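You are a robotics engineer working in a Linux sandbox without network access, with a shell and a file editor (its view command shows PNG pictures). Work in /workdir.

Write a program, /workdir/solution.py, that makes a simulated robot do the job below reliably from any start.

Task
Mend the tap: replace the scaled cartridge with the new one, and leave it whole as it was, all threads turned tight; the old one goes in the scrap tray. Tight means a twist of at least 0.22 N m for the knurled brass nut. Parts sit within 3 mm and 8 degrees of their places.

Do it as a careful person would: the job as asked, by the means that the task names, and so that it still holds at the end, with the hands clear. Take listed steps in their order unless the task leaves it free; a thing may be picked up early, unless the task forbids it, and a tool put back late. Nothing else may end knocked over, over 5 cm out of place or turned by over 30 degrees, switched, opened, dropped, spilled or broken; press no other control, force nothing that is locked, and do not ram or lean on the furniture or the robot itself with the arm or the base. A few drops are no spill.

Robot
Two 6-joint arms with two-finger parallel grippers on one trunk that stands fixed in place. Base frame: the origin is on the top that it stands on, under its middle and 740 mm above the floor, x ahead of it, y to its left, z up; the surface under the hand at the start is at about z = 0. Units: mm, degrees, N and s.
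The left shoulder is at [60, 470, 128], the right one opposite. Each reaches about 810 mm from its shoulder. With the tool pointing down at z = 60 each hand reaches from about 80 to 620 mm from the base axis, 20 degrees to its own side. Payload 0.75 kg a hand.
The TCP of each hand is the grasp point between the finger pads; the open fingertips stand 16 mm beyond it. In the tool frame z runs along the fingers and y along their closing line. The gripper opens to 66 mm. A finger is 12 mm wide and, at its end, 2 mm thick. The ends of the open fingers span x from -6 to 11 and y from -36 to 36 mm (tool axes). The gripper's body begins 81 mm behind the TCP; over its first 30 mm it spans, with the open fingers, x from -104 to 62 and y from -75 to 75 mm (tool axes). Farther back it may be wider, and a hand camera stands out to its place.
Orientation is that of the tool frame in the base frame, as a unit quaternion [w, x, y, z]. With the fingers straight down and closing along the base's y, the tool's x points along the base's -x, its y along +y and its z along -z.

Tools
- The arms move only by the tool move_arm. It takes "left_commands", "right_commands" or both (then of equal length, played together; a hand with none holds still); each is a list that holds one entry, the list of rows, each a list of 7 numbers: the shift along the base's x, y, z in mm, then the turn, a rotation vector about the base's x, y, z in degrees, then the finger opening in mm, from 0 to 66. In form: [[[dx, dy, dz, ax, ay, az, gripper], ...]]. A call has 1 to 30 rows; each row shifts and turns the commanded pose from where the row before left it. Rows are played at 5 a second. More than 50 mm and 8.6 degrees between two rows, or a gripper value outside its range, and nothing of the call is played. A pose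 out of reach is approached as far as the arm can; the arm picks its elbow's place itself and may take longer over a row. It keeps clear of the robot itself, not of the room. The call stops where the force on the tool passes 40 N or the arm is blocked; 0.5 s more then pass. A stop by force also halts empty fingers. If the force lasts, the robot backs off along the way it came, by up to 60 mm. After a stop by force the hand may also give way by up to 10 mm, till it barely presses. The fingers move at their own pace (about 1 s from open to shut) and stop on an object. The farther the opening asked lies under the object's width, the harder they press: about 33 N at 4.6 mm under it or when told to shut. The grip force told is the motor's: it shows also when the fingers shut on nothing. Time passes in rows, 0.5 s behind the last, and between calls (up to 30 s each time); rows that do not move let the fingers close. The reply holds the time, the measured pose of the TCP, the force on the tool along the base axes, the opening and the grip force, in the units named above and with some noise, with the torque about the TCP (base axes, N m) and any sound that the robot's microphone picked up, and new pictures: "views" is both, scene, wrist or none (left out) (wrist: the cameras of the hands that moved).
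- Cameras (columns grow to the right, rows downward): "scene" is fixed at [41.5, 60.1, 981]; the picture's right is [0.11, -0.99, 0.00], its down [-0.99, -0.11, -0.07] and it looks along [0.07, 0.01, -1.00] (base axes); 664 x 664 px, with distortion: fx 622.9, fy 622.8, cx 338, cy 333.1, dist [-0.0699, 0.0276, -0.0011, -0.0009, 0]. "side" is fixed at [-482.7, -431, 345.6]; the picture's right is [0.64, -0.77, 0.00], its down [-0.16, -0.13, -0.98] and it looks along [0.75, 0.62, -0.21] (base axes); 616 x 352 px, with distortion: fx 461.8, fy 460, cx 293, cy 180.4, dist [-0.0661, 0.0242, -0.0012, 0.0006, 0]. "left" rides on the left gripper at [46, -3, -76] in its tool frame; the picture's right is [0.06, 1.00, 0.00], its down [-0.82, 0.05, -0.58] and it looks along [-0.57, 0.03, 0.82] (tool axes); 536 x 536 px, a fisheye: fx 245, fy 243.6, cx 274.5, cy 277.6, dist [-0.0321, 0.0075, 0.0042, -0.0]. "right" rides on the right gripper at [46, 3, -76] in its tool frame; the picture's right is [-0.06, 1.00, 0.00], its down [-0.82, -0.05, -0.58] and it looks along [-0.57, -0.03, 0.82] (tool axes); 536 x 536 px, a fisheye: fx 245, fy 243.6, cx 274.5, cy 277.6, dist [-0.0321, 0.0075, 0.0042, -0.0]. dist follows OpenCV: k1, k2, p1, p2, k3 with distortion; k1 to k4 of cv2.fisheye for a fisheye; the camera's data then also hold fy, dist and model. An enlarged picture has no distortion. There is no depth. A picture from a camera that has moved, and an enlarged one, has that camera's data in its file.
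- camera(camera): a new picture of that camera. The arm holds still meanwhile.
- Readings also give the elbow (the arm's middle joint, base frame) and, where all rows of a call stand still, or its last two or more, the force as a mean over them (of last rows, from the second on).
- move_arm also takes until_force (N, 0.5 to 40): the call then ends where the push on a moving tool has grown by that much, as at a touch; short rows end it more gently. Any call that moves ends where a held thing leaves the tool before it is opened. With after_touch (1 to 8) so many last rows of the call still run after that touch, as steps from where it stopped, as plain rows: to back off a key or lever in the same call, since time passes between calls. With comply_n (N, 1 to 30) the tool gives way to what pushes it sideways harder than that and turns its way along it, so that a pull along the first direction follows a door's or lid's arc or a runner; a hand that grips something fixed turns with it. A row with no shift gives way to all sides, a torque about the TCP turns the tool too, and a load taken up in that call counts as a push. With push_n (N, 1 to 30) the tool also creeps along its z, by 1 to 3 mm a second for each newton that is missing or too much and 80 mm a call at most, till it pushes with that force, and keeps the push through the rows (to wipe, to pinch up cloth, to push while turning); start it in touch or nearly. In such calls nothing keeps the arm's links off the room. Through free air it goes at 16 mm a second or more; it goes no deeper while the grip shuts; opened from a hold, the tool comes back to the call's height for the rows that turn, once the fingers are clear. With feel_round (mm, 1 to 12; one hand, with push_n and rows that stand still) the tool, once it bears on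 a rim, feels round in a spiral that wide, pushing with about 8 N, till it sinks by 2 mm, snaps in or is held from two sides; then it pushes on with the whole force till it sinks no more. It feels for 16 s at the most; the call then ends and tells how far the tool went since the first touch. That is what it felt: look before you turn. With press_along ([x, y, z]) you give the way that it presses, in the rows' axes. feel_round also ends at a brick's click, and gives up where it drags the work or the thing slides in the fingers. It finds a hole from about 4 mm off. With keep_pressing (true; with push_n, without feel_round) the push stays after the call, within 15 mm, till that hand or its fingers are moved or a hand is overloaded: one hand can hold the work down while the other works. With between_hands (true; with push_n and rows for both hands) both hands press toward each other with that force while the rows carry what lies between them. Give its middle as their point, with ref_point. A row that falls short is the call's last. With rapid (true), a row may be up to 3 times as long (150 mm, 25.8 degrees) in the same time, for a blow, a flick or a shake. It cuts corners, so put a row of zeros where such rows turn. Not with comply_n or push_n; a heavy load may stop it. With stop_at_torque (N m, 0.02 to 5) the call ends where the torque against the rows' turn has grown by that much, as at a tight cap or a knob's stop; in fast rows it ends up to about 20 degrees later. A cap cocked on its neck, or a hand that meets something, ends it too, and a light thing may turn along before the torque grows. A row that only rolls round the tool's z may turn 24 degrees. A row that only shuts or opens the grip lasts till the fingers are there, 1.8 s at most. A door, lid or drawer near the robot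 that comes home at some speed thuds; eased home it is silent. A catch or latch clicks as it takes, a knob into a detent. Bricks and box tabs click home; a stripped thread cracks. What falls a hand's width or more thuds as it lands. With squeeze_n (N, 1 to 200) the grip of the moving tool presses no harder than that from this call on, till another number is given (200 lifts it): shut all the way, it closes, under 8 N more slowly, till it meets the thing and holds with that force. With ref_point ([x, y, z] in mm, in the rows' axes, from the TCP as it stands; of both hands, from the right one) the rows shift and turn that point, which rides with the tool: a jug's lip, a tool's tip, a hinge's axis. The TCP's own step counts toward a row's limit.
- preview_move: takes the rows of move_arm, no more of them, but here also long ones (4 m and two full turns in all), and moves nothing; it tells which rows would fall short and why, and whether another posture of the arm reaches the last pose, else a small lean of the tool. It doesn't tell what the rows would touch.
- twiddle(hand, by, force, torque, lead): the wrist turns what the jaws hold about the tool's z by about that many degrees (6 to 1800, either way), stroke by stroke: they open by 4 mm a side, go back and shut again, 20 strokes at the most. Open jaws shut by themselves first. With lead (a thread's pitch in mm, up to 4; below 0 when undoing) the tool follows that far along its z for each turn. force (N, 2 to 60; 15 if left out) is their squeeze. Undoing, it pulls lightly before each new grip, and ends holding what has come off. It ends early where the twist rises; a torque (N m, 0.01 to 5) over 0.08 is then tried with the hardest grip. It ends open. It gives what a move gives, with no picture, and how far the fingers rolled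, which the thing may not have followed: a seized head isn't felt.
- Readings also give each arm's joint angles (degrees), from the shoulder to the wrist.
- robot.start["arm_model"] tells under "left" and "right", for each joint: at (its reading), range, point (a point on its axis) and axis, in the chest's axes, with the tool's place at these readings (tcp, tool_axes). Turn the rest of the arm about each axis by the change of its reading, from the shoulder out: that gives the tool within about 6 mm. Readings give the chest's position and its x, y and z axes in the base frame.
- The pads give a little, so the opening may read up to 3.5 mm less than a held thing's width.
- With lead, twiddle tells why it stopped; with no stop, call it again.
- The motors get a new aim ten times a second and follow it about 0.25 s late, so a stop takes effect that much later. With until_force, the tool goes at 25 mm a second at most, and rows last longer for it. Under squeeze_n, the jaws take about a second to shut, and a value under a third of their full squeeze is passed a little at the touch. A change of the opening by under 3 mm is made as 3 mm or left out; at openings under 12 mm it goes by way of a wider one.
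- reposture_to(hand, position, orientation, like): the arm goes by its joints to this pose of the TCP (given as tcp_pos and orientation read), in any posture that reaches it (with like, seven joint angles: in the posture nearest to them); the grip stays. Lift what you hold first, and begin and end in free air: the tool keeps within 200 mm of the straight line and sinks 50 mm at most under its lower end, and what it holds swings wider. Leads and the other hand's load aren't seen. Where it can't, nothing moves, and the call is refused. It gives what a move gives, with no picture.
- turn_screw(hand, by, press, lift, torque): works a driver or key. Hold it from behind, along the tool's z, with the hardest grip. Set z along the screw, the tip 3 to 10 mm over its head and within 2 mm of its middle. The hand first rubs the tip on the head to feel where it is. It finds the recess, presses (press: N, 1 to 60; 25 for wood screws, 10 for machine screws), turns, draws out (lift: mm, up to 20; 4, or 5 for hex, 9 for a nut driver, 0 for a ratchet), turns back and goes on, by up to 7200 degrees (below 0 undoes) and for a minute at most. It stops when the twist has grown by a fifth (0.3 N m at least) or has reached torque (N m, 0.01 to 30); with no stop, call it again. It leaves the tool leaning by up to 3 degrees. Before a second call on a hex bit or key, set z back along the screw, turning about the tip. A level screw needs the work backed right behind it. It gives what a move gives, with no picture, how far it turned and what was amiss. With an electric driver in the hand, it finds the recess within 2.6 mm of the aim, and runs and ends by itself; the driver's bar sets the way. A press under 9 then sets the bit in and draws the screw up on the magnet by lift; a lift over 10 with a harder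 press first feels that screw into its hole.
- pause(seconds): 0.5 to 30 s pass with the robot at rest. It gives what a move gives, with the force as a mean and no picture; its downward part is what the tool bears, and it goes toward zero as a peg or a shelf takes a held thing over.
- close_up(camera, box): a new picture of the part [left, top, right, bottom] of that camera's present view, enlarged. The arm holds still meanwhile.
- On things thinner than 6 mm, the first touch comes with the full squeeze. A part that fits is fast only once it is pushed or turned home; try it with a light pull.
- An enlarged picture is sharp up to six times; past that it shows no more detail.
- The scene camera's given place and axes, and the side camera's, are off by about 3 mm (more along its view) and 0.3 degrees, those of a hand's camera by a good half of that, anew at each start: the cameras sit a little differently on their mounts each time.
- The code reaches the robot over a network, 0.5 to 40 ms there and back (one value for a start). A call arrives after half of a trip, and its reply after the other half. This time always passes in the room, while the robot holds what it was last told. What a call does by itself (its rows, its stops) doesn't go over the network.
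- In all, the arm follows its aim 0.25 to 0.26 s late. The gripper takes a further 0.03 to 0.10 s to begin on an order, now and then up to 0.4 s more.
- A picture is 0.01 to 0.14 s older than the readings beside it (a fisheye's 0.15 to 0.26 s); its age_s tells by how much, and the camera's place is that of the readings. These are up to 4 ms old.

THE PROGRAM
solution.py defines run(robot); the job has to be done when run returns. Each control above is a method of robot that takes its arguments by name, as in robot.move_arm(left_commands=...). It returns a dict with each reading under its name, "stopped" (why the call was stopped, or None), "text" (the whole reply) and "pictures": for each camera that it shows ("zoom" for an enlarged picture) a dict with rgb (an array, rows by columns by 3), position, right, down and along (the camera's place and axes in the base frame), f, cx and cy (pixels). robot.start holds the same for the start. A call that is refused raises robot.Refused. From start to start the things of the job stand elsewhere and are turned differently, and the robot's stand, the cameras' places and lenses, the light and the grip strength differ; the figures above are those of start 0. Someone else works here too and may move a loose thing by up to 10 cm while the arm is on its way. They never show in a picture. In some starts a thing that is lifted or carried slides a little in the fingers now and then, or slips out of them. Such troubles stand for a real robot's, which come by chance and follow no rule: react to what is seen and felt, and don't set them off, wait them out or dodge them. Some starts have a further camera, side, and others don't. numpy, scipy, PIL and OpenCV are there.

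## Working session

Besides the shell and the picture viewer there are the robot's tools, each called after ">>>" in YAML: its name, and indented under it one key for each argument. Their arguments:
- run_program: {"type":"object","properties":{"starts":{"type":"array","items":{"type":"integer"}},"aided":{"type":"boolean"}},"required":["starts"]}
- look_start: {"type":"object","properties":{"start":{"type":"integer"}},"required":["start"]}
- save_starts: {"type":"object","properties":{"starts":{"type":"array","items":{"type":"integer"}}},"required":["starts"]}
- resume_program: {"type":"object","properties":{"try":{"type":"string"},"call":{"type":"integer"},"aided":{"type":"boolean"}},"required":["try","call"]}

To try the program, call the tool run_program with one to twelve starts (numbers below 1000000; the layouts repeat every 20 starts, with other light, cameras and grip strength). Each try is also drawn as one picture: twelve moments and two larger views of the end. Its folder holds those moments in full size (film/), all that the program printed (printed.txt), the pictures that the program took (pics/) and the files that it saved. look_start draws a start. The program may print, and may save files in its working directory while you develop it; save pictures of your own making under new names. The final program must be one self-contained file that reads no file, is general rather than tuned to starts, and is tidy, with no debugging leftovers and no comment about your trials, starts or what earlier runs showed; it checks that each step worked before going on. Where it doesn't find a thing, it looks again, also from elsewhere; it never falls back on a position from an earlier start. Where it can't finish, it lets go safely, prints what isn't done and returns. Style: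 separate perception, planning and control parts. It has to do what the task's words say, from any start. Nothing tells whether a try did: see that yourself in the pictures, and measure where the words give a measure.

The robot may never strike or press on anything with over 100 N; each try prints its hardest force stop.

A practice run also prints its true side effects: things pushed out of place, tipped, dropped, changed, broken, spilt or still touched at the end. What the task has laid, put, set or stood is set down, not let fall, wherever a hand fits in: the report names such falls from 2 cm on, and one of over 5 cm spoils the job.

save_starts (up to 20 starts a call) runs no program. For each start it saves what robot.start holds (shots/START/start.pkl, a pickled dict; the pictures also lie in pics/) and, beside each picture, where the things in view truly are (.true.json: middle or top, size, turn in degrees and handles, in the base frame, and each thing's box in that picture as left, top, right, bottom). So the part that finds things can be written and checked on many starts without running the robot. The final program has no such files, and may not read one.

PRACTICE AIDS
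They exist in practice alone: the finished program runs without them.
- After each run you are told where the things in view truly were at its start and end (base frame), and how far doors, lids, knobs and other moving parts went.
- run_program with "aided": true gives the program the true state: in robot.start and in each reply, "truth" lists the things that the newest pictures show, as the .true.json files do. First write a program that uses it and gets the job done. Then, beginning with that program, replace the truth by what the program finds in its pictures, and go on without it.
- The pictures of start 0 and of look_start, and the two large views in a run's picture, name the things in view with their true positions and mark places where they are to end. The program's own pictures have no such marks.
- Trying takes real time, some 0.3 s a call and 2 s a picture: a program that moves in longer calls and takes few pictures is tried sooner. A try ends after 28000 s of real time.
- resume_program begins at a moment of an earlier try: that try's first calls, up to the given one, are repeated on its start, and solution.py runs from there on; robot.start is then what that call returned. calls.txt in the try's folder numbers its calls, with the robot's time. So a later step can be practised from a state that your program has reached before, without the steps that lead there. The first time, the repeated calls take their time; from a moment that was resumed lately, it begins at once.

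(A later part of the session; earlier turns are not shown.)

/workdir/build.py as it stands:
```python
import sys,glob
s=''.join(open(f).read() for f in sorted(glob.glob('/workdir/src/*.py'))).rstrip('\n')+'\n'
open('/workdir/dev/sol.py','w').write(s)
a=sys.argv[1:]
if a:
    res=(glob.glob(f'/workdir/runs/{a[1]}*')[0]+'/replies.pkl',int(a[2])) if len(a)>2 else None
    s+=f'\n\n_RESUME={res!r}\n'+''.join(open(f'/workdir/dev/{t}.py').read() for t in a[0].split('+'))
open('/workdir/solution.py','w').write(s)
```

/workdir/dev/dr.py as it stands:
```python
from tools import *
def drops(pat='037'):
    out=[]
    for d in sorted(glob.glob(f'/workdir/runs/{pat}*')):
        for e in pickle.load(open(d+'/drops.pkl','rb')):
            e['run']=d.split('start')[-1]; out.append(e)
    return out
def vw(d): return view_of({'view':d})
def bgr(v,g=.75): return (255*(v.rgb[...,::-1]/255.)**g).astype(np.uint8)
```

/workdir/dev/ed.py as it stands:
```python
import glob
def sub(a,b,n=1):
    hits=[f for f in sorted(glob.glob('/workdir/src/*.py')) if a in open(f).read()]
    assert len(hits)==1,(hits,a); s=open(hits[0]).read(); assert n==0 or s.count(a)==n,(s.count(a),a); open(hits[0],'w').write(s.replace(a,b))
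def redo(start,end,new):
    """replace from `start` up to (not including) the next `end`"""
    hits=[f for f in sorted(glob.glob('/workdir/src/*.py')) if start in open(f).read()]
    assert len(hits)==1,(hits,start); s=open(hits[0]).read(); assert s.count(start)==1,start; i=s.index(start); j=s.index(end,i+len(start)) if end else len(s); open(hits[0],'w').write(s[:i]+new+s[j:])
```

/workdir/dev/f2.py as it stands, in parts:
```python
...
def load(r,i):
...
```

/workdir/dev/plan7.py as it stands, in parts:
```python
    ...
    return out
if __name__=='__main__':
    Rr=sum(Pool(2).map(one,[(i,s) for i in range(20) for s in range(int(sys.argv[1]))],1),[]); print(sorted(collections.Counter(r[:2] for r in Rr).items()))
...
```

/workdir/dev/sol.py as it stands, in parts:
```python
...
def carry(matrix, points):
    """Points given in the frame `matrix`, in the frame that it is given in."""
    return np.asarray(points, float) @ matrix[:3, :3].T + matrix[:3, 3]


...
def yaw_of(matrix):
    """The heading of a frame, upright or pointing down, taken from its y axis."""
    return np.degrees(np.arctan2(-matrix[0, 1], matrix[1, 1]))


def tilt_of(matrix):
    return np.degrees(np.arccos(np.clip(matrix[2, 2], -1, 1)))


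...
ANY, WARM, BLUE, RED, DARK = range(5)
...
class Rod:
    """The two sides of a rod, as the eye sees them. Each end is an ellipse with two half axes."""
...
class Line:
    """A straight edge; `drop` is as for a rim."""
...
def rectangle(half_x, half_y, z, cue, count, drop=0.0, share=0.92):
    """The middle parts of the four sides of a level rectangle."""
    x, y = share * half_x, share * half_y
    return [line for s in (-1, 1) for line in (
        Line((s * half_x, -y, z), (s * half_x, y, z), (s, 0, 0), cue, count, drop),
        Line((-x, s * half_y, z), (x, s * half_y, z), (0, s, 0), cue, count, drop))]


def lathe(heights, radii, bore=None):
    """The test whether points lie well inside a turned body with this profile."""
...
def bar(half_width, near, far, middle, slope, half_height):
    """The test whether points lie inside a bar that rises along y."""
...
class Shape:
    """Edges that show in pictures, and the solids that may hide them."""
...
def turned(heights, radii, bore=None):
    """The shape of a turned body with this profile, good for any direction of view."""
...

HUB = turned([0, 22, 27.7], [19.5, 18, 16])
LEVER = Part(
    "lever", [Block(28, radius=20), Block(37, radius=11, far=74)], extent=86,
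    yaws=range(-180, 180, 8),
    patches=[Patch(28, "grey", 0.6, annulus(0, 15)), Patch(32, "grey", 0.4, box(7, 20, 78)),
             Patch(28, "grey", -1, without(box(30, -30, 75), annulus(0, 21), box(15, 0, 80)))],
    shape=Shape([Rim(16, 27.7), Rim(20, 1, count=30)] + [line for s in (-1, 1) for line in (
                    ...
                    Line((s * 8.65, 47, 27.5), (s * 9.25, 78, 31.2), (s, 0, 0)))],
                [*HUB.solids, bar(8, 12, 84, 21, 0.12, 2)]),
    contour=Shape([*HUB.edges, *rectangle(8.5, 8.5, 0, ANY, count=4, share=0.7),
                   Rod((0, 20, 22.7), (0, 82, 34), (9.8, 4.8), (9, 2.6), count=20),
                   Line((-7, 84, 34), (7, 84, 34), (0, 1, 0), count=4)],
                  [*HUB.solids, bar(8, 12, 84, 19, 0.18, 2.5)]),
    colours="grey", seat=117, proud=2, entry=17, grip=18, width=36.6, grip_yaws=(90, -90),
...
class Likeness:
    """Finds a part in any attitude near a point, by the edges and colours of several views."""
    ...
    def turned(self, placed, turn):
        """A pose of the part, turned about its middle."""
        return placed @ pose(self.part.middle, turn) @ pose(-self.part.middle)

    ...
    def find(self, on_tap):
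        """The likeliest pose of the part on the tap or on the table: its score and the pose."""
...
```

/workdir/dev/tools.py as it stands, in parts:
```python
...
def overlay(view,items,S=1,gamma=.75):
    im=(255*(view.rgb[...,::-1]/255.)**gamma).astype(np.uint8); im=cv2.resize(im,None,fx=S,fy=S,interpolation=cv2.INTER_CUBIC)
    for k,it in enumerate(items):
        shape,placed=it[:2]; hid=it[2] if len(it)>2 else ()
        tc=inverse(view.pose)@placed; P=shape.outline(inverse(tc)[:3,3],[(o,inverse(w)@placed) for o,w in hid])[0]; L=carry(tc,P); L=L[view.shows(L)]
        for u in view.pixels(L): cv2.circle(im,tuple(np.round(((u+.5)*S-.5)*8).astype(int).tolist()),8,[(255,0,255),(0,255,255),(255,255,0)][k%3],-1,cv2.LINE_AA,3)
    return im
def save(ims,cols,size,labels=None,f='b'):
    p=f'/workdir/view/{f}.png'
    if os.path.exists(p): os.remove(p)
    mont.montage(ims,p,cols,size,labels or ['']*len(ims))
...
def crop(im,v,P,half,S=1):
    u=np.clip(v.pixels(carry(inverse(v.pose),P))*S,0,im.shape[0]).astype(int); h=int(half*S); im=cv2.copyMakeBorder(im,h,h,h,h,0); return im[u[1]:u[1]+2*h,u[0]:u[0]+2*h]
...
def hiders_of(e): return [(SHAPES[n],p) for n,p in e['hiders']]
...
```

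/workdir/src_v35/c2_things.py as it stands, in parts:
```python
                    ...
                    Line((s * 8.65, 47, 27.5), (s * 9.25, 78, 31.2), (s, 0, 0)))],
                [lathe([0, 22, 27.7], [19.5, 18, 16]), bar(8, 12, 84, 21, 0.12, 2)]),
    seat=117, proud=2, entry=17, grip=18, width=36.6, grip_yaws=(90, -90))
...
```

```bash
cd /workdir/dev; ls /tmp/*.pkl; cat > a.py <<'E'
from dr import *
E=pickle.load(open('/tmp/lever.pkl','rb'))
print(len(E)); print(E[70].keys())
for i,e in enumerate(E):
    if e is None: continue
    if i>=60: print(i,e.get('run'),np.round(e['point']),round(e['score'],2),np.round(e['pose'][:3,3]),round(tilt_of(e['pose'])),round(yaw_of(e['pose'])))
E
python a.py | head -100; cat drop2.py; ls
```

```text
/tmp/flip.pkl
/tmp/flipR.pkl
/tmp/lever.pkl
/tmp/like2.pkl
153
dict_keys(['n', 'kind', 'name', 'views', 'point', 'pose', 'score', 'hiders', 'truth', 'id'])
60 None [140. 204.  20.] 0.17 [161. 194.  30.] 171 67
61 None [156. 188.  20.] 0.11 [169. 179.  -1.] 10 34
62 None [164. 268.  20.] 0.13 [172. 258.   2.] 2 31
63 None [128. 112.  20.] 0.15 [123.  96.   5.] 7 -2
64 None [ 48. -52.  20.] 0.12 [ 51. -43.  28.] 170 103
65 None [  48. -228.   20.] 0.14 [  42. -211.    8.] 20 -147
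66 None [188.  35.  20.] 0.34 [186.  32.   1.] 1 9
67 None [72. -6. 20.] 0.28 [85.  9. 29.] 172 139
68 None [146. 129.  20.] 0.4 [172. 126.  30.] 172 85
69 None [127. 194.  20.] 0.16 [134. 194.   2.] 11 57
70 None [128. 197.  20.] 0.19 [131. 182.  23.] 90 100
71 None [ 92. 273.  20.] 0.43 [112. 257.  30.] 174 49
72 None [160. 176.  20.] 0.21 [156. 163.  15.] 92 59
73 None [156. 189.  20.] 0.42 [164. 179.   3.] 1 28
74 None [156.  37.  20.] 0.24 [165.  33.  23.] 98 145
75 None [ 84. 238.  20.] 0.42 [ 86. 221.   2.] 2 41
76 None [71.  8. 20.] 0.24 [66. 11. 27.] 170 151
77 None [139. 217.  20.] 0.26 [150. 226.  20.] 90 57
78 None [ 70. 146.  20.] 0.41 [ 96. 139.  30.] 173 73
79 None [ 89. 227.  20.] 0.41 [111. 219.  31.] 173 64
80 None [ 98. 186.  20.] 0.17 [102. 200.  28.] 103 -97
81 None [103. 173.  20.] 0.37 [ 95. 177.   1.] 1 -122
82 None [121.   1.  20.] 0.4 [126.  -1.   0.] 4 88
83 None [313. -58.  20.] 0.21 [305. -53.  17.] 81 -94
84 None [272. -82.  20.] 0.39 [ 263. -105.   -3.] 3 -7
85 None [ 46. 196.  20.] 0.4 [ 42. 180.   4.] 7 -20
86 None [309. 225.  20.] 0.13 [344. 217.  37.] 161 20
87 None [  93. -235.   20.] 0.11 [ 112. -284.   34.] 124 -3
88 None [301. 153.  20.] 0.14 [330. 173.  10.] 100 13
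89 None [97. 69. 20.] 0.21 [67. 75. 38.] 84 -155
90 None [270. 174.  20.] 0.17 [328. 200.  27.] 109 11
91 None [86. 74. 20.] 0.12 [118.  28.  19.] 153 25
92 None [267. 172.  20.] 0.1 [320. 230.  22.] 102 -154
93 None [311. 204.  20.] 0.14 [324. 256.  17.] 101 -150
94 None [311. 204.  20.] 0.15 [323. 256.  16.] 100 -148
95 None [313. 240.  20.] 0.14 [354. 213.  27.] 160 20
96 None [289. 304.  20.] 0.13 [345. 312.  45.] 160 -63
97 None [257. 280.  20.] 0.11 [323. 303.  41.] 84 -75
98 None [301. 152.  20.] 0.16 [328. 175.  19.] 101 13
99 None [310. 178.  20.] 0.15 [344. 184.  14.] 95 17
100 None [310. 226.  20.] 0.14 [349. 216.  35.] 164 21
101 None [278. 322.  20.] 0.14 [363. 306.  36.] 102 -73
102 None [262. 282.  20.] 0.12 [335. 314.  45.] 154 -71
103 None [98. 70. 20.] 0.18 [68. 76. 35.] 84 -155
104 None [87. 76. 20.] 0.18 [71. 80. 38.] 82 -157
105 None [ 282. -300.   20.] 0.11 [ 312. -281.   23.] 120 0
106 None [90. 80. 20.] 0.18 [72. 80. 42.] 82 -156
107 None [ 286. -301.   20.] 0.18 [ 251. -271.   30.] 61 167
108 None [90. 79. 20.] 0.17 [95. 84. 39.] 86 -147
109 None [135. 206.  20.] 0.43 [139. 189.   0.] 1 -1
110 None [158. 114.  20.] 0.44 [159.  99.   1.] 2 -9
111 None [336. 137.  20.] 0.44 [336. 102.   2.] 5 0
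112 None [124.  -1.  20.] 0.1 [151.  28.  34.] 158 174
113 None [-48. -65.  20.] 0.18 [-12. -51.  11.] 63 78
114 None [120. 159.  20.] 0.11 [121.  98.  59.] 166 176
115 None [312. -93.  20.] 0.15 [312. -96.  19.] 85 -7
116 None [115.  61.  20.] 0.42 [112.  55.   3.] 6 -5
117 None [237. 161.  20.] 0.44 [225. 156.   1.] 1 -13
118 None [220. 100.  20.] 0.43 [219. 126.  30.] 168 -175
119 None [218. 200.  20.] 0.43 [201. 184.  29.] 167 -34
120 None [ 47. 195.  20.] 0.25 [ 53. 205.  16.] 88 -157
121 None [ 49. 191.  20.] 0.24 [ 54. 199.  17.] 88 -159
122 None [ 49. 204.  20.] 0.44 [ 45. 193.  -4.] 4 -13
123 None [157. 121.  20.] 0.46 [151. 112.  -0.] 3 -15
124 None [465. 215.  20.] 0.45 [478. 202.  -1.] 5 57
125 None [418. 109.  20.] 0.39 [412. 106.  -2.] 4 -120
126 None [198. 252.  20.] 0.47 [232. 211.   3.] 4 48
127 None [308. 201.  20.] 0.44 [308. 201.   0.] 8 59
128 None [220. 100.  20.] 0.43 [219. 126.  30.] 168 -175
129 None [218. 200.  20.] 0.43 [201. 184.  29.] 167 -34
130 None [ 47. 195.  20.] 0.25 [ 53. 205.  16.] 88 -157
131 None [ 49. 191.  20.] 0.24 [ 54. 199.  17.] 88 -159
132 None [ 49. 204.  20.] 0.44 [ 45. 193.  -4.] 4 -13
133 None [ 51. 203.  20.] 0.41 [ 42. 193.   3.] 4 -11
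134 None [111. 213.  20.] 0.44 [103. 197.   3.] 7 -28
135 None [  7. 140.  20.] 0.42 [ -1. 116.  27.] 171 -13
136 None [199. 163.  20.] 0.14 [185. 171.  21.] 82 140
137 None [199. 163.  20.] 0.15 [183. 172.  19.] 92 141
138 None [191. 151.  20.] 0.44 [193. 166.  29.] 171 151
139 None [196. 136.  20.] 0.45 [197. 157.  27.] 170 173
140 None [171. 210.  20.] 0.12 [163. 200.   6.] 12 -40
141 None [ 23. 374.  20.] 0.11 [ 18. 397.  14.] 86 -84
142 None [-57.  62.  20.] 0.11 [-60.  16.  39.] 76 -104
143 None [-29. 418.  20.] 0.11 [-39. 445.  14.] 136 -128
144 None [ 89. 102.  20.] 0.32 [119.  86.   9.] 26 59
145 None [278. 200.  20.] 0.38 [288. 204.   1.] 1 92
146 None [-4. 72. 20.] 0.34 [22. 75. 33.] 169 92
147 None [108. 226.  20.] 0.2 [ 99. 211.  22.] 83 61
148 None [ 99. 226.  20.] 0.43 [101. 213.   1.] 1 16
149 None [330.  79.  20.] 0.42 [331.  62.   3.] 7 12
150 None [257.  62.  20.] 0.46 [241.  64.  30.] 177 -122
151 None [262. 108.  20.] 0.24 [262. 116.  18.] 90 83
152 None [253. 104.  20.] 0.39 [264. 103.   2.] 2 114

# forced drops while a part is lowered onto the tap (practice only)
_DROP={}; _M={}
_send=Hand.send
def _dropping_send(self,steps,**options):
    part=self.load
    if not part or self.width>0 or options or part not in _DROP: return _send(self,steps,**options)
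    tap=_M['m'].bench.places[TAP]
    path=self.pose[:3,3]+np.cumsum(np.array(steps)[:,:3],axis=0)
    under=path[:,2]-self.held[2,3]; r=np.linalg.norm(path[:,:2]-tap[:2,3],axis=1)
    low=part.seat+part.entry+4; high=(NECK_TOP if part in CARTRIDGES else STEM_TOP)+20
    u=_DROP[part]
    far=np.flatnonzero((r<12)&(under<low+u*(high-low))) if u<1 else np.flatnonzero(r<(u-1)*120+10)
    if not len(far): return _send(self,steps,**options)
    k=int(far[0]); del _DROP[part]
    rows=[[*map(float,s),0.0 if i<k else min(part.width+14,66.)] for i,s in enumerate([*steps[:k+1],STILL,STILL])]
    self.robot.move_arm(**{f"{self.side}_commands":[rows]})
    _send(self,[STILL]*3); print(f"    c{_ST['calls']} !! forced drop of {part.name} u{u:.2f}: the held thing left the tool")
    return f'forced {part.name} {u:.2f}'
Hand.send=_dropping_send
_attempt=Mender.attempt; _PLAN={}
def _att(self,step):
    if not _PLAN:
        rng=np.random.default_rng(int(self.scout.robot.start['pictures']['scene']['rgb'].astype(int).sum())); _PLAN['i']=-1; _M['m']=self
        _PLAN['d']={int(i):rng.uniform(0,1.3) for i in rng.choice(np.arange(6,11),3,replace=False)}
    _PLAN['i']+=1; i=_PLAN['i']; _DROP.clear()
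    if i in _PLAN['d']: _DROP[[0,*COVERS,OLD_CARTRIDGE,NEW_CARTRIDGE,*COVERS[::-1]][i]]=_PLAN['d'][i]
    return _attempt(self,step)
Mender.attempt=_att
ATTEMPTS=5
__pycache__
a.py
base.py
bfit.py
c1.py
c10.py
c2.pkl
c2.py
c3.py
c4.py
c5.py
c6.py
c7.py
c8.py
c9.py
cal4.pkl
dbg.py
dr.py
drop.py
drop2.py
e.py
ed.py
efit.py
ex.py
ex20.py
ex21.py
ex22.py
ex23.py
ex24.py
ex25.py
ex26.py
ex27.py
ex28.py
ex29.py
ex5.py
ex6.py
f1.py
f2.py
f3.py
f4.py
fall.py
fall2.py
fall3.py
k1.py
k2.py
k3.py
k4.pkl
k4.py
like1.py
like2.py
like3.py
like4.py
models.py
moved.py
peek.py
plan1.py
plan2.py
plan3.py
plan4.py
plan5.py
plan6.py
plan7.py
pv.py
rec.py
rec0.py
resc.sh
sh.py
sheet.py
sol.py
sum.py
sup.py
t1.py
t10.py
t11.py
t12.py
t13.pkl
t13.py
t2.py
t3.py
t4.py
t5.py
t6.py
t7.py
t8.py
t9.py
tools.py
trunk1.py
x1.py
x2.py
x3.py
x4.py
```

```bash
cd /workdir/dev; cat > like5.py <<'E'
from dr import *
import time
from multiprocessing import Pool
cv2.setNumThreads(1)
E=pickle.load(open('/tmp/lever.pkl','rb'))
side=[70,72,74,77,80,83,120,121,136,137,140,147,151]; up=[109,111,66,82,68,118,135,67,76]; false=[86,88,89,90,98,103,106,107,113,115,141]
mode=sys.argv[1]
if mode!='old':
    H=turned([0,26.8],[19.7,15.9])
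    LEVER.contour=Shape([*H.edges,*rectangle(8.5,8.5,0,ANY,count=4,share=.7),
        Rod((0,21,23.1),(0,50,28.6),(9.9,3.5),(8.3,3.4),count=10),Rod((0,52,29),(0,82,35.4),(8.3,3.4),(9.3,2.5),count=10),
        Line((-7,85,35.4),(7,85,35.4),(0,1,0),count=4)],[*H.solids,bar(8,12,84,19,.19,2.5)])
def one(i):
    e=E[i]; V=[vw(v) for v in e['views']]
    t=time.time(); s,p=Likeness(V,LEVER,e['point'],hiders_of(e)).find(False)
    im=[crop(overlay(v,[(LEVER.contour,p)],1),v,carry(p,[0,28,15]),150,1) for v in V]
    return i,s,p,time.time()-t,im
if __name__=='__main__':
    R=Pool(2).map(one,side+up+false)
    for i,s,p,t,_ in R: print(i,'side' if i in side else 'up' if i in up else 'false',round(E[i]['score'],2),'->',round(s,2),np.round(p[:3,3]),round(tilt_of(p)),round(yaw_of(p)),round(t,1))
    save([im for r in R[:12] for im in r[4]],6,250,[f'{r[0]} {r[1]:.2f}' for r in R[:12] for im in r[4]])
E
time python like5.py new
```

```text
70 side 0.19 -> 0.24 [132. 183.  24.] 90 103 28.6
72 side 0.21 -> 0.31 [158. 161.  30.] 101 61 28.2
74 side 0.24 -> 0.3 [165.  33.  23.] 100 145 24.0
77 side 0.26 -> 0.37 [151. 225.  22.] 90 57 28.5
80 side 0.17 -> 0.22 [104. 200.  29.] 104 -99 26.4
83 side 0.21 -> 0.26 [305. -54.  15.] 80 -95 28.5
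120 side 0.25 -> 0.26 [ 52. 209.  31.] 87 -154 27.0
121 side 0.24 -> 0.27 [ 53. 204.  28.] 88 -157 29.8
136 side 0.14 -> 0.23 [185. 170.  18.] 82 141 26.8
137 side 0.15 -> 0.21 [185. 170.  21.] 84 141 26.3
140 side 0.12 -> 0.21 [170. 197.  21.] 86 -51 28.4
147 side 0.2 -> 0.25 [101. 210.  19.] 83 64 25.9
151 side 0.24 -> 0.24 [264. 114.  23.] 83 80 25.6
109 up 0.43 -> 0.42 [139. 189.   0.] 1 -2 28.1
111 up 0.44 -> 0.44 [342. 105.   0.] 11 1 29.9
66 up 0.34 -> 0.3 [186.  32.  -0.] 1 9 28.5
82 up 0.4 -> 0.37 [127.  -1.   4.] 9 88 26.9
68 up 0.4 -> 0.41 [171. 126.  31.] 172 84 26.6
118 up 0.43 -> 0.43 [219. 126.  31.] 171 -174 27.4
135 up 0.42 -> 0.42 [  0. 115.  25.] 171 -14 24.5
67 up 0.28 -> 0.27 [85. 10. 28.] 172 133 27.2
76 up 0.24 -> 0.23 [66. 11. 27.] 165 149 26.9
86 false 0.13 -> 0.12 [339. 220.  48.] 170 21 26.8
88 false 0.14 -> 0.09 [309. 181.  21.] 170 25 28.9
89 false 0.21 -> 0.2 [68. 76. 32.] 84 -156 25.2
90 false 0.17 -> 0.15 [328. 201.  14.] 93 12 29.4
98 false 0.16 -> 0.16 [336. 155.  13.] 99 -147 28.6
103 false 0.18 -> 0.19 [69. 74. 32.] 84 -156 26.0
106 false 0.18 -> 0.19 [72. 81. 42.] 83 -156 27.8
107 false 0.18 -> 0.19 [ 258. -282.   14.] 62 -15 22.3
113 false 0.18 -> 0.19 [-10. -59.  25.] 63 70 27.9
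115 false 0.15 -> 0.19 [312. -96.  20.] 85 -7 28.7
141 false 0.11 -> 0.14 [  2. 392.  19.] 80 -79 24.7
real	8m10.078s
user	14m40.067s
sys	0m5.627s
```

View /workdir/view/b.png

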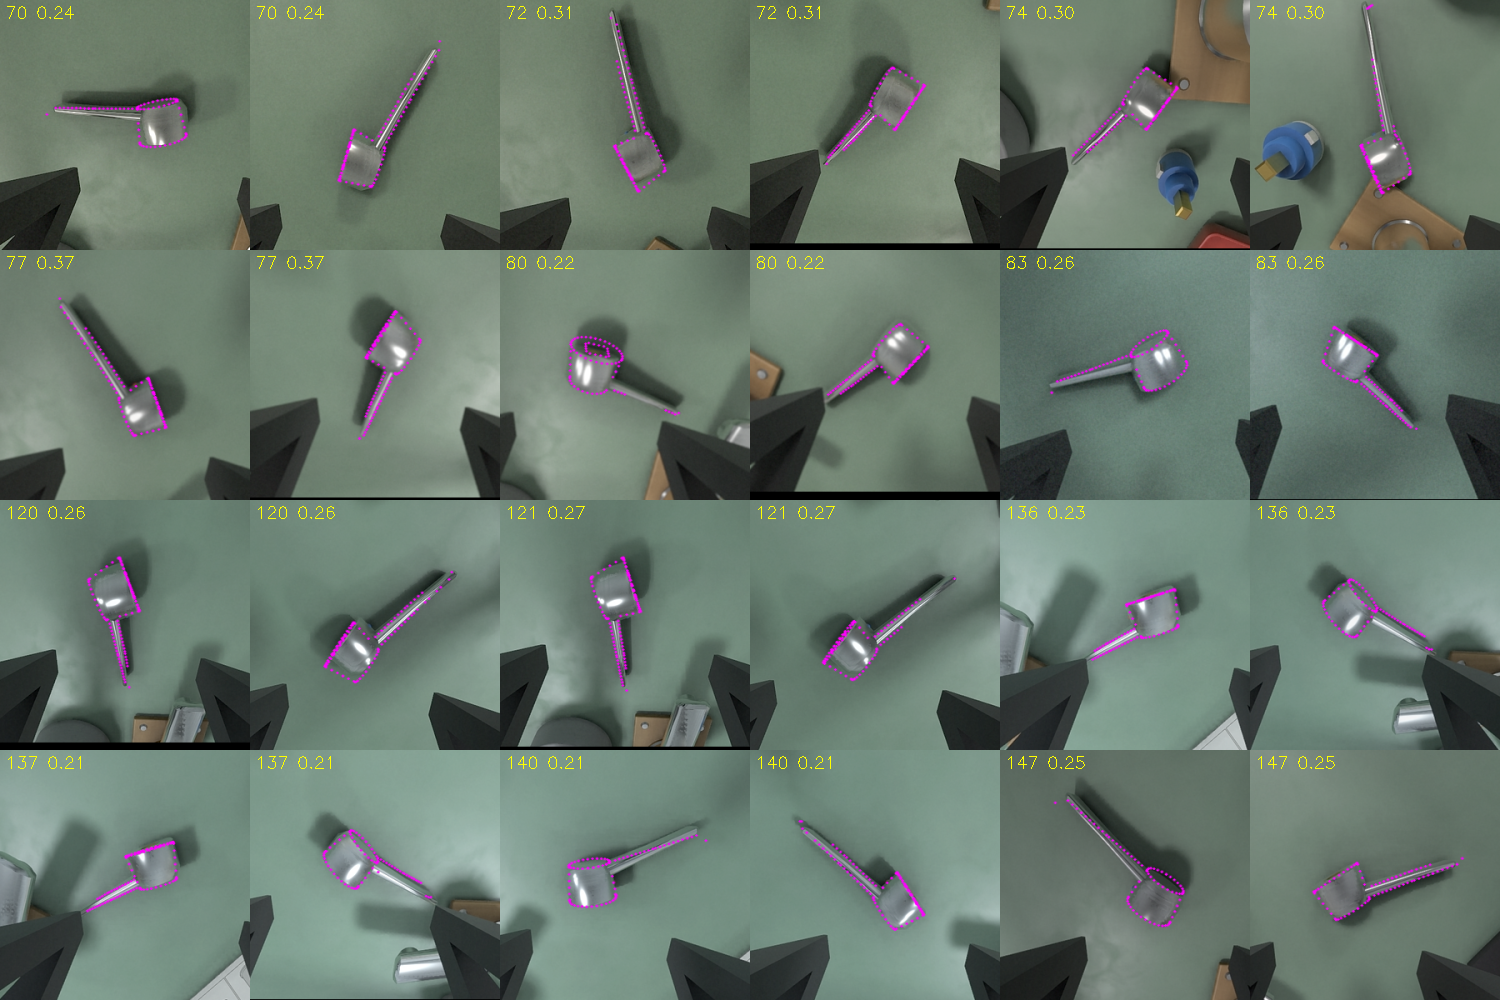

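```bash
cd /workdir/dev; cat > a.py <<'E'
from dr import *
E=pickle.load(open('/tmp/lever.pkl','rb'))
ims=[]
for i,j in [(77,0),(77,1),(72,0),(120,0),(83,1),(136,0)]:
    e=E[i]; v=vw(e['views'][j]); im=cv2.resize(bgr(v),None,fx=3,fy=3,interpolation=cv2.INTER_CUBIC)
    ims.append(crop(im,v,carry(e['pose'],[0,28,15]),115,3))
save(ims,3,480)
E
python a.py
```

```text
(no output)
```

View /workdir/view/b.png

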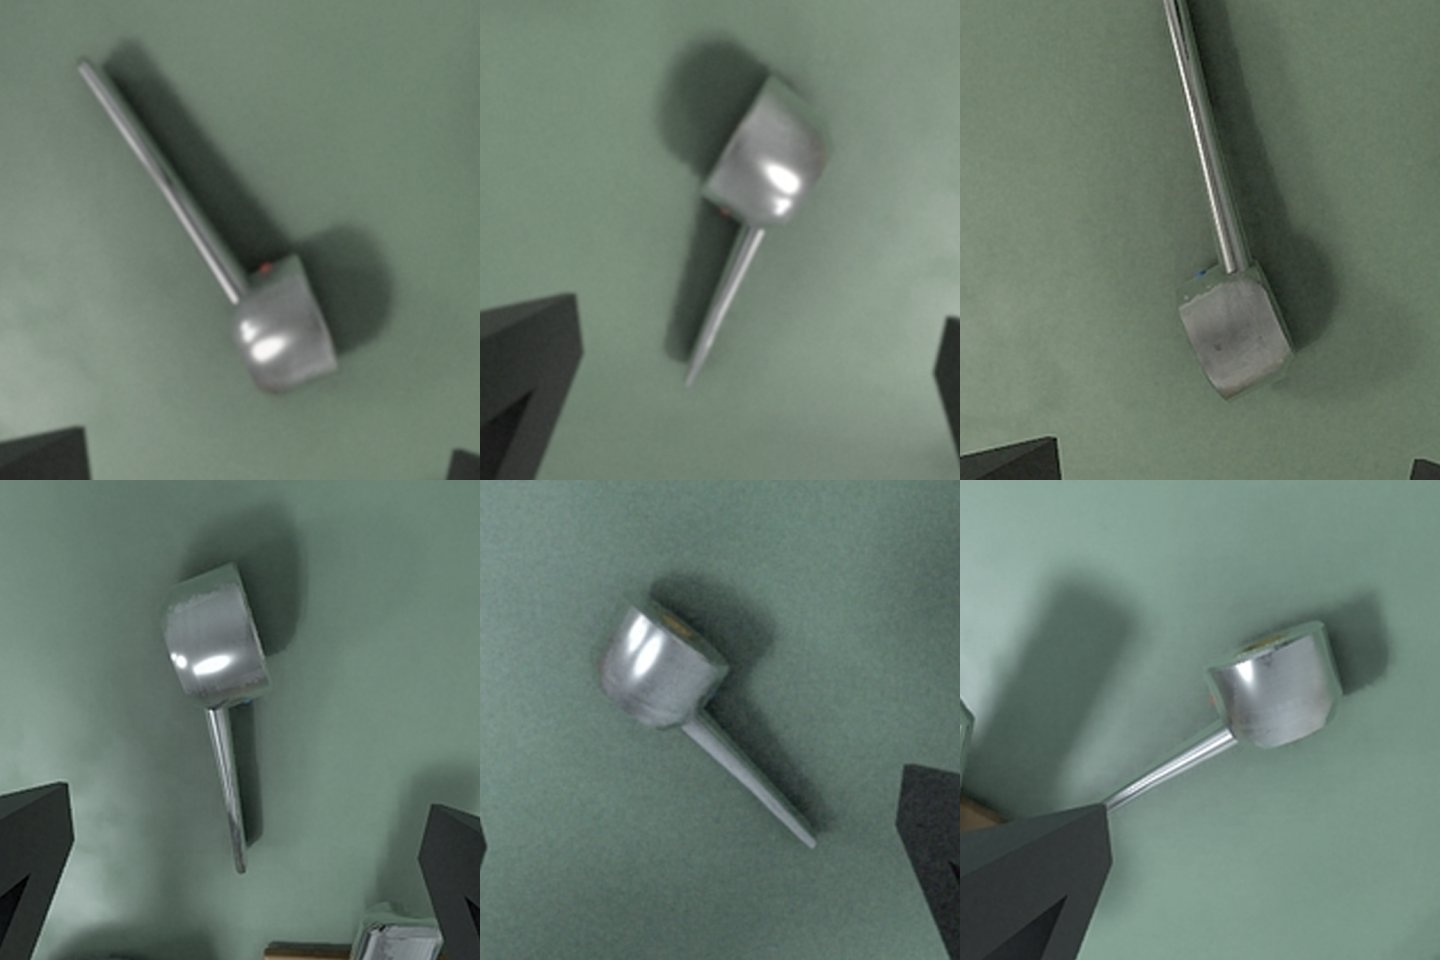

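```bash
cd /workdir/dev; cat > e.py <<'E'
from ed import *
sub('HUB = turned([0, 22, 27.7], [19.5, 18, 16])','HUB = turned([0, 26.8], [19.7, 15.9])')
sub('''                [*HUB.solids, bar(8, 12, 84, 21, 0.12, 2)]),''','''                [lathe([0, 22, 27.7], [19.5, 18, 16]), bar(8, 12, 84, 21, 0.12, 2)]),''')
sub('''                   Rod((0, 20, 22.7), (0, 82, 34), (9.8, 4.8), (9, 2.6), count=20),
                   Line((-7, 84, 34), (7, 84, 34), (0, 1, 0), count=4)],
                  [*HUB.solids, bar(8, 12, 84, 19, 0.18, 2.5)]),''','''                   Rod((0, 21, 23.1), (0, 50, 28.6), (9.9, 3.5), (8.3, 3.4)),
                   Rod((0, 52, 29), (0, 82, 35.4), (8.3, 3.4), (9.3, 2.5)),
                   Line((-7, 85, 35.4), (7, 85, 35.4), (0, 1, 0), count=4)],
                  [*HUB.solids, bar(8, 12, 84, 19, 0.19, 2.5)]),''')
E
python e.py; cd ..; python build.py dbg+drop2; cd dev; python -c "
from sol import *
print(LEVER.middle)"
```

```text
[ 0.          9.10436662 16.75727462]
```

>>> run_program:
  starts: [0,8,1,5,9,12]

```text
start 0: the program ran to its end; ended at 1035 s after 515 calls; force stops 0; side effects: none; picture: runs/071_start0/film.png
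truly, at the start (base frame, mm): cartridge middle [201.0, -24.0, 43.0], turned 81.0 degrees; chrome dome cover middle [121.0, 50.0, 87.0], turned -180.0 degrees; chrome tap lever middle [121.0, 82.0, 135.0], turned -180.0 degrees; scrap tray top [183.0, -117.0, 4.0], turned -2.0 degrees; tap leaflet middle [416.0, 16.0, 133.0], turned -100.0 degrees; scrap tray middle [183.0, -117.0, 15.0], turned -2.0 degrees
truly, at the end (base frame, mm): cartridge middle [121.0, 49.0, 91.0], turned 176.0 degrees; chrome dome cover middle [121.0, 50.0, 87.0], turned -177.0 degrees; chrome tap lever middle [120.0, 82.0, 136.0], turned -179.0 degrees; scaled cartridge middle [182.0, -123.0, 47.0], turned 158.0 degrees; scrap tray top [182.0, -119.0, 4.0], turned -3.0 degrees
  the left arm stopped: forced ring 1.12
  the left arm stopped: forced nut 0.63
  the left arm stopped: forced lever 0.62
  the lever was hemmed in and has been pushed
The tap is mended.

start 8: the program ran to its end; ended at 776 s after 474 calls; force stops 0; side effects: none; picture: runs/071_start8/film.png
truly, at the start (base frame, mm): cartridge middle [149.0, 88.0, 43.0], turned -117.0 degrees; chrome dome cover middle [271.0, 100.0, 87.0], turned -180.0 degrees; chrome tap lever middle [271.0, 132.0, 135.0], turned -180.0 degrees; scrap tray top [267.0, -133.0, 4.0], turned -81.0 degrees; tap leaflet middle [495.0, 309.0, 133.0], turned -90.0 degrees; scrap tray middle [267.0, -133.0, 15.0], turned -81.0 degrees
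truly, at the end (base frame, mm): cartridge middle [271.0, 99.0, 91.0], turned 176.0 degrees; chrome dome cover middle [271.0, 100.0, 87.0], turned -180.0 degrees; chrome tap lever middle [271.0, 132.0, 135.0], turned 179.0 degrees; scaled cartridge middle [267.0, -135.0, 47.0], turned 151.0 degrees; scrap tray top [267.0, -133.0, 4.0], turned -81.0 degrees; tap leaflet middle [495.0, 309.0, 133.0], turned -90.0 degrees
  the left arm stopped: stopped in row 15 (left hand): the held thing left the tool; the commanded pose is now the measured one
  the left arm stopped: forced ring 0.79
  the fingers have caught the cartridge as well as the ring
  the left arm stopped: forced dome cover 0.42
  the left arm stopped: forced lever 0.09
The tap is mended.

start 1: the program ran to its end; ended at 944 s after 502 calls; force stops 0; side effects: none; picture: runs/071_start1/film.png
truly, at the start (base frame, mm): cartridge middle [251.0, -23.0, 43.0], turned 18.0 degrees; chrome dome cover middle [121.0, 0.0, 87.0], turned -180.0 degrees; chrome tap lever middle [121.0, 32.0, 135.0], turned -180.0 degrees; scrap tray top [68.0, -247.0, 4.0], turned -55.0 degrees; tap leaflet middle [428.0, 90.0, 133.0], turned -96.0 degrees; scrap tray middle [68.0, -247.0, 15.0], turned -55.0 degrees
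truly, at the end (base frame, mm): cartridge middle [121.0, -2.0, 91.0], turned -177.0 degrees; chrome dome cover middle [121.0, 0.0, 87.0], turned -179.0 degrees; chrome tap lever middle [121.0, 32.0, 136.0], turned -180.0 degrees; scaled cartridge middle [68.0, -250.0, 47.0], turned 179.0 degrees; scrap tray top [68.0, -247.0, 4.0], turned -55.0 degrees; scrap tray middle [68.0, -247.0, 15.0], turned -55.0 degrees
  the left arm stopped: forced ring 0.33
  the left arm stopped: stopped in row 6 (left hand): the held thing left the tool; the commanded pose is now the measured one
  the left arm stopped: forced nut 0.58
  the left arm stopped: forced lever 0.79
The tap is mended.

start 5: the program ran to its end; ended at 1924 s after 682 calls; force stops 0; side effects: none; picture: runs/071_start5/film.png
truly, at the start (base frame, mm): cartridge middle [119.0, -29.0, 43.0], turned -45.0 degrees; chrome dome cover middle [271.0, 100.0, 87.0], turned -180.0 degrees; chrome tap lever middle [271.0, 132.0, 135.0], turned 180.0 degrees; scrap tray top [377.0, -146.0, 4.0], turned -125.0 degrees; tap leaflet middle [488.0, 309.0, 133.0], turned -99.0 degrees; scrap tray middle [377.0, -146.0, 15.0], turned -125.0 degrees
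truly, at the end (base frame, mm): cartridge middle [271.0, 99.0, 91.0], turned 179.0 degrees; knurled brass nut middle [271.0, 100.0, 88.0], turned -173.0 degrees; chrome dome cover middle [271.0, 100.0, 87.0], turned 180.0 degrees; chrome tap lever middle [270.0, 177.0, 70.0], turned -180.0 degrees; scaled cartridge middle [376.0, -147.0, 47.0], turned 129.0 degrees; scrap tray top [377.0, -146.0, 4.0], turned -125.0 degrees; tap leaflet middle [488.0, 309.0, 133.0], turned -99.0 degrees
  the left arm stopped: forced ring 0.89
  the ring has shifted in the fingers
  the left arm stopped: forced nut 0.19
  the left arm stopped: forced lever 0.39
  the lever is not between the fingers as it should be
  no hand can get at the lever
  no hand can get at the lever
  the lever is not between the fingers as it should be
Stopped: it went wrong again and again. Not done: fit the lever; move the hands clear.

start 9: the program ran to its end; ended at 726 s after 434 calls; force stops 0; side effects: none; picture: runs/071_start9/film.png
truly, at the start (base frame, mm): cartridge middle [207.0, 20.0, 43.0], turned 7.0 degrees; chrome dome cover middle [271.0, 100.0, 87.0], turned -180.0 degrees; chrome tap lever middle [271.0, 132.0, 135.0], turned 180.0 degrees; scrap tray top [349.0, -110.0, 4.0], turned 83.0 degrees; scrap tray middle [349.0, -110.0, 15.0], turned 83.0 degrees; tap leaflet middle [609.0, 193.0, 133.0], turned -96.0 degrees
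truly, at the end (base frame, mm): cartridge middle [271.0, 99.0, 91.0], turned 179.0 degrees; chrome dome cover middle [271.0, 100.0, 87.0], turned 180.0 degrees; chrome tap lever middle [271.0, 132.0, 135.0], turned 179.0 degrees; scaled cartridge middle [348.0, -110.0, 47.0], turned 140.0 degrees; scrap tray top [349.0, -110.0, 4.0], turned 83.0 degrees
  the left arm stopped: forced new cartridge 0.99
  the left arm stopped: forced ring 1.16
  the left arm stopped: forced nut 0.26
The tap is mended.

start 12: the program ran to its end; ended at 1091 s after 537 calls; force stops 0; side effects: none; picture: runs/071_start12/film.png
truly, at the start (base frame, mm): cartridge middle [285.0, 149.0, 43.0], turned -146.0 degrees; chrome dome cover middle [171.0, 100.0, 87.0], turned -180.0 degrees; chrome tap lever middle [171.0, 132.0, 135.0], turned 180.0 degrees; scrap tray top [112.0, -143.0, 4.0], turned -68.0 degrees; tap leaflet middle [468.0, 133.0, 133.0], turned -95.0 degrees
truly, at the end (base frame, mm): cartridge middle [171.0, 99.0, 91.0], turned 180.0 degrees; knurled brass nut middle [171.0, 100.0, 88.0], turned 41.0 degrees; chrome dome cover middle [171.0, 100.0, 87.0], turned -163.0 degrees; chrome tap lever middle [58.0, 204.0, 18.0], turned 154.0 degrees; scaled cartridge middle [113.0, -144.0, 47.0], turned 170.0 degrees; scrap tray top [112.0, -143.0, 4.0], turned -68.0 degrees
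  the left arm stopped: forced ring 0.80
  the nut does not stand where it was
  the left arm stopped: forced dome cover 0.73
  the left arm stopped: forced lever 1.05
  the left arm stopped: stopped in row 12 (left hand): the held thing left the tool; the commanded pose is now the measured one
  the left arm stopped: stopped in row 9 (left hand): the held thing left the tool; the commanded pose is now the measured one
  the left arm stopped: stopped in row 10 (left hand): the held thing left the tool; the commanded pose is now the measured one
  the lever stood awkwardly and has been moved
Stopped: it went wrong again and again. Not done: fit the lever; move the hands clear.
```

```bash
cd /workdir; grep -n "forced drop of lever" runs/071_start12/log.txt; awk '/forced drop of lever/{f=1} f' runs/071_start12/log.txt | grep -v "match lever s0.[0-4]" | cut -c1-170 | head -90
```

```text
298:    c391 !! forced drop of lever u1.05: the held thing left the tool
    c391 !! forced drop of lever u1.05: the held thing left the tool
  the left arm stopped: forced lever 1.05
    c392 set_fingers[0.0] x1 [163.7  97.7 169.3] y-91 o0.0 M-0.04 under [163.6  97.8 151.3]
    c394 set_fingers[20.0] x1 [163.1  98.4 170.3] y-91 o20.0 M-0.04 under [163.   98.5 152.3]
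   #124 t673 !! likeness lever at [11.7 93.7 20. ] s0.27 mid[ 12.7 105.   11.5] t170
    c407 t708 !! swing_in left [  9.8 118.6  26.1] y-19 lean52
   #125 t708 match lever s0.64 [ 13.1 116.3  29.5] y160.5 t171.5 d[-3.   1.6 -2.9  1.8 -0.7  0.4]
    c410 settle x2 [  6.5 119.   73.9] y-19 o60.1 M-0.03 miss [ 0.1  0.1 -0.2  0.2 -0.4 -0.1]
    c411 settle x0 [  5.9 119.2  35.2] y-19 o60.1 M-0.04 miss [ 0.6 -0.1  1.6 -0.   0.1 -0.1]
    c413 set_fingers[0.0] x1 [  7.3 118.9  27.7] y-20 o38.2 M-0.00
    c414 t718.8 !! stopped in row 12 (left hand): the held thing left the tool; the commanded pose is now the measured one / None {}
  the left arm stopped: stopped in row 12 (left hand): the held thing left the tool; the commanded pose is now the measured one
    c415 set_fingers[0.0] x1 [  8.9 120.8 108.9] y-20 o0.0 M-0.02
    c417 set_fingers[20.0] x1 [  9.3 121.2 109.6] y-20 o20.0 M0.01
   #126 t746 !! likeness lever at [ 8.7 81.  20. ] s0.28 mid[ 7.7 84.7 13.2] t164
    c429 t778 !! swing_in left [ 9.  98.  28.1] y167 lean37
   #127 t778 match lever s0.66 [12.5 96.9 32. ] y152.0 t165.9 d[-2.2  1.9 -4.9  2.2  3.2 -0.7]
    c433 settle x3 [ 8.5 97.9 78.3] y167 o59.8 M-0.01 miss [-0.4  0.6 -0.4  0.1 -0.1 -0.2]
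    c435 settle x1 [ 6.9 97.9 40.1] y167 o59.8 M0.02 miss [ 1.3  0.6  0.8  0.  -0.1  0.1]
    c437 set_fingers[0.0] x1 [ 9.5 99.3 31.2] y167 o38.5 M-0.03
    c438 t790.4 !! stopped in row 9 (left hand): the held thing left the tool; the commanded pose is now the measured one / None {}
  the left arm stopped: stopped in row 9 (left hand): the held thing left the tool; the commanded pose is now the measured one
    c439 set_fingers[0.0] x1 [  8.9 100.4  91.5] y167 o0.0 M-0.03
    c441 set_fingers[20.0] x1 [  9.8 101.2  91.8] y167 o20.0 M0.00
   #128 t819 !! likeness lever at [-0.3 72.7 20. ] s0.17 mid[-7.1 57.2 14.2] t167
    c454 t856 !! swing_in left [-7.5 76.8 27.6] y-60 lean45
   #129 t856 match lever s0.61 [-5.  69.1 31.8] y165.1 t165.8 d[-2.9  0.8 -2.7 -1.2 -0.6  1.1]
    c457 settle x2 [-12.2  77.5  75.3] y-60 o59.8 M0.00 miss [ 1.7 -0.4  0.6 -0.2 -0.  -0.1]
    c459 settle x1 [-10.4  77.3  38. ] y-60 o59.8 M-0.00 miss [-0.  -0.2  0.9 -0.4 -0.   0.3]
    c461 set_fingers[0.0] x1 [-9.1 78.9 28.7] y-60 o36.7 M0.01
    c462 t867.0 !! stopped in row 10 (left hand): the held thing left the tool; the commanded pose is now the measured one / None {}
  the left arm stopped: stopped in row 10 (left hand): the held thing left the tool; the commanded pose is now the measured one
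    c463 set_fingers[0.0] x1 [-10.3  78.9 104.7] y-60 o0.0 M-0.02
    c465 set_fingers[20.0] x1 [ -9.8  79.5 104.1] y-60 o20.0 M0.04
   #130 t894 !! likeness lever at [-3.1 69.2 20. ] s0.22 mid[-10.3  60.5  12.2] t170
    c477 t927 !! swing_in left [-8.6 76.3 27.7] y-61 lean50
   #131 t927 match lever s0.57 [-7.1 70.9 30.7] y163.8 t171.2 d[-2.3  0.2 -2.6 -1.2  2.3  0.2]
    c481 settle x3 [-11.5  77.   75. ] y-62 o60.1 M0.01 miss [ 1.6 -0.5  0.7  0.1 -0.4  0.2]
    c482 settle x0 [-9.3 76.5 38.9] y-61 o60.1 M-0.01 miss [-0.6 -0.1 -0.2 -0.4 -0.1  0. ]
    c484 set_fingers[0.0] x1 [-8.5 76.6 29. ] y-61 o37.4 M-0.00
    c490 t968 !! swing_in left [270.4 237.5  60.8] y100 lean52 left78
    c497 touch_down x6 [274.4 238.3  22.4] y101 o36.4 M-0.08 under [274.6 237.1  15.6]
    c501 set_fingers[56.4] x1 [272.6 239.   24.6] y101 o56.4 M-0.04 under [272.8 237.8  17.8]
   #132 t1008 !! likeness lever at [287.2 221.6  20. ] s0.40 mid[282.5 226.4  14.1] t3
   #133 t1032 search lever (None,25) s0.93 [276.  232.8   0. ] y-132.0 t0.0
   #134 t1032 match lever s0.70 [275.1 231.6  -0.3] y-130.6 t0.6 d[ 1.5  0.1 -0.3  0.6  0.   1.4]
    c514 t1041 !! swing_in left [275.1 231.6  20.7] y-86 lean0
   #135 t1041 match lever s0.60 [275.4 232.    1.9] y-130.1 t0.8 d[-0.5 -0.   2.2  0.8  0.2  0.5]
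    c517 settle x2 [275.  232.2  68.4] y-85 o60.3 M-0.00 miss [ 0.2 -0.  -0.4 -0.5  0.  -0.1]
    c518 settle x0 [275.3 231.6  30.1] y-86 o60.3 M0.05 miss [-0.   0.6  1.  -0.1 -0.   0.1]
    c520 set_fingers[0.0] x1 [274.5 233.1  20.6] y-86 o36.7 M0.05
    c524 t1066 !! swing_in left [ 36.2 171.7  21. ] y20 lean0 left0
    c528 touch_down x3 [ 34.4 170.8  21.8] y20 o36.7 M0.07 under [ 34.5 170.9   0.8]
    c532 set_fingers[56.7] x1 [ 35.5 172.7  22.3] y20 o56.7 M-0.01 under [ 35.6 172.9   1.3]
  the lever stood awkwardly and has been moved
Stopped: it went wrong again and again. Not done: fit the lever; move the hands clear.
    c533 set_fingers[56.7] x1 [ 35.5 172.8  22.3] y20 o56.7 M-0.03
    c535 set_fingers[76.7] x1 [ 35.3 175.2  23.5] y20 o65.5 M0.05
```

View /workdir/runs/071_start5/film.png

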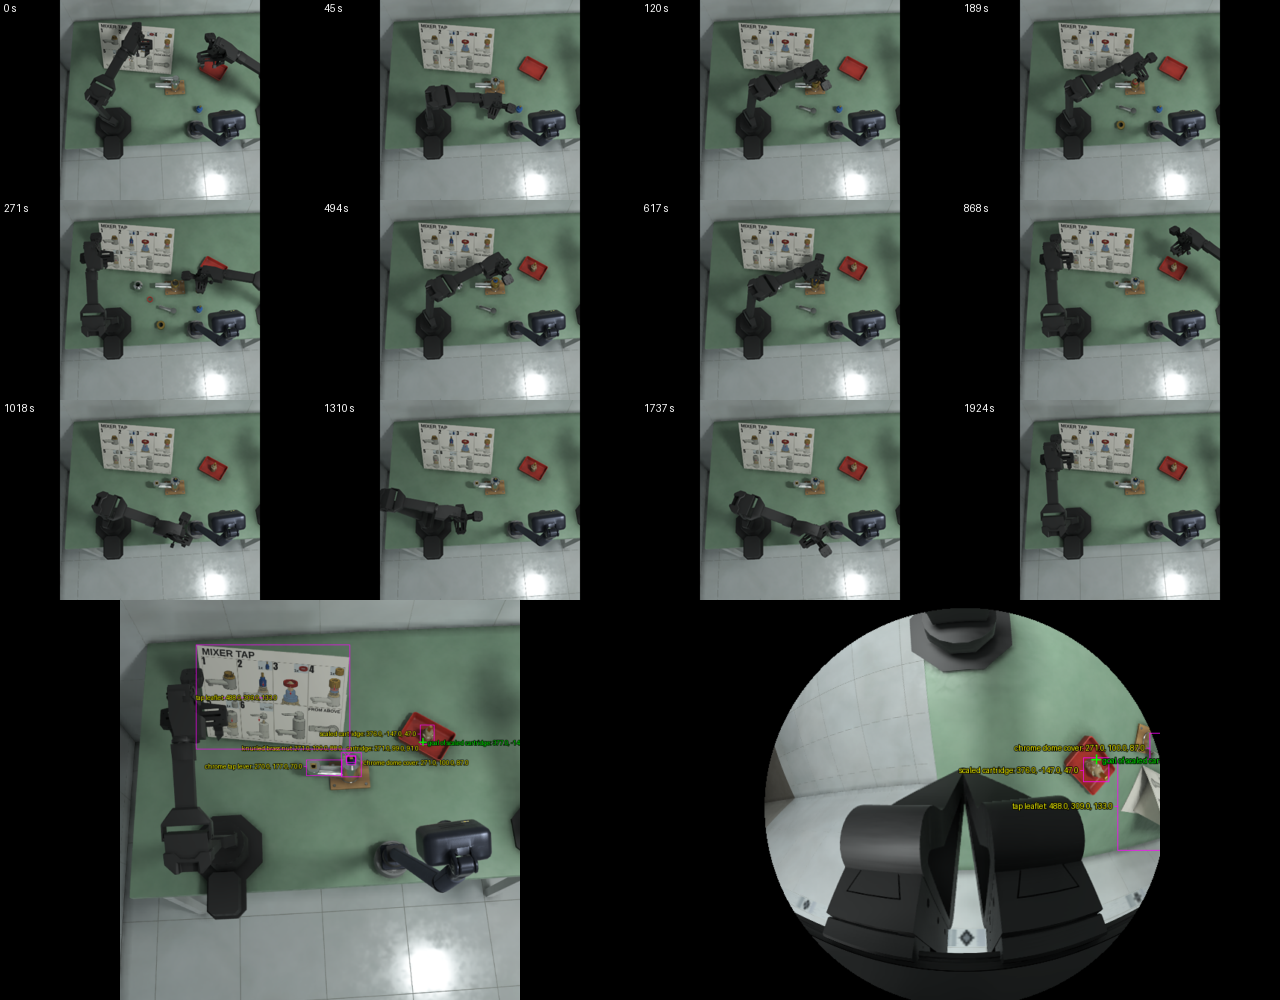

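```bash
cd /workdir; cp -r src src_v58; python build.py dbg
```

```text
(no output)
```

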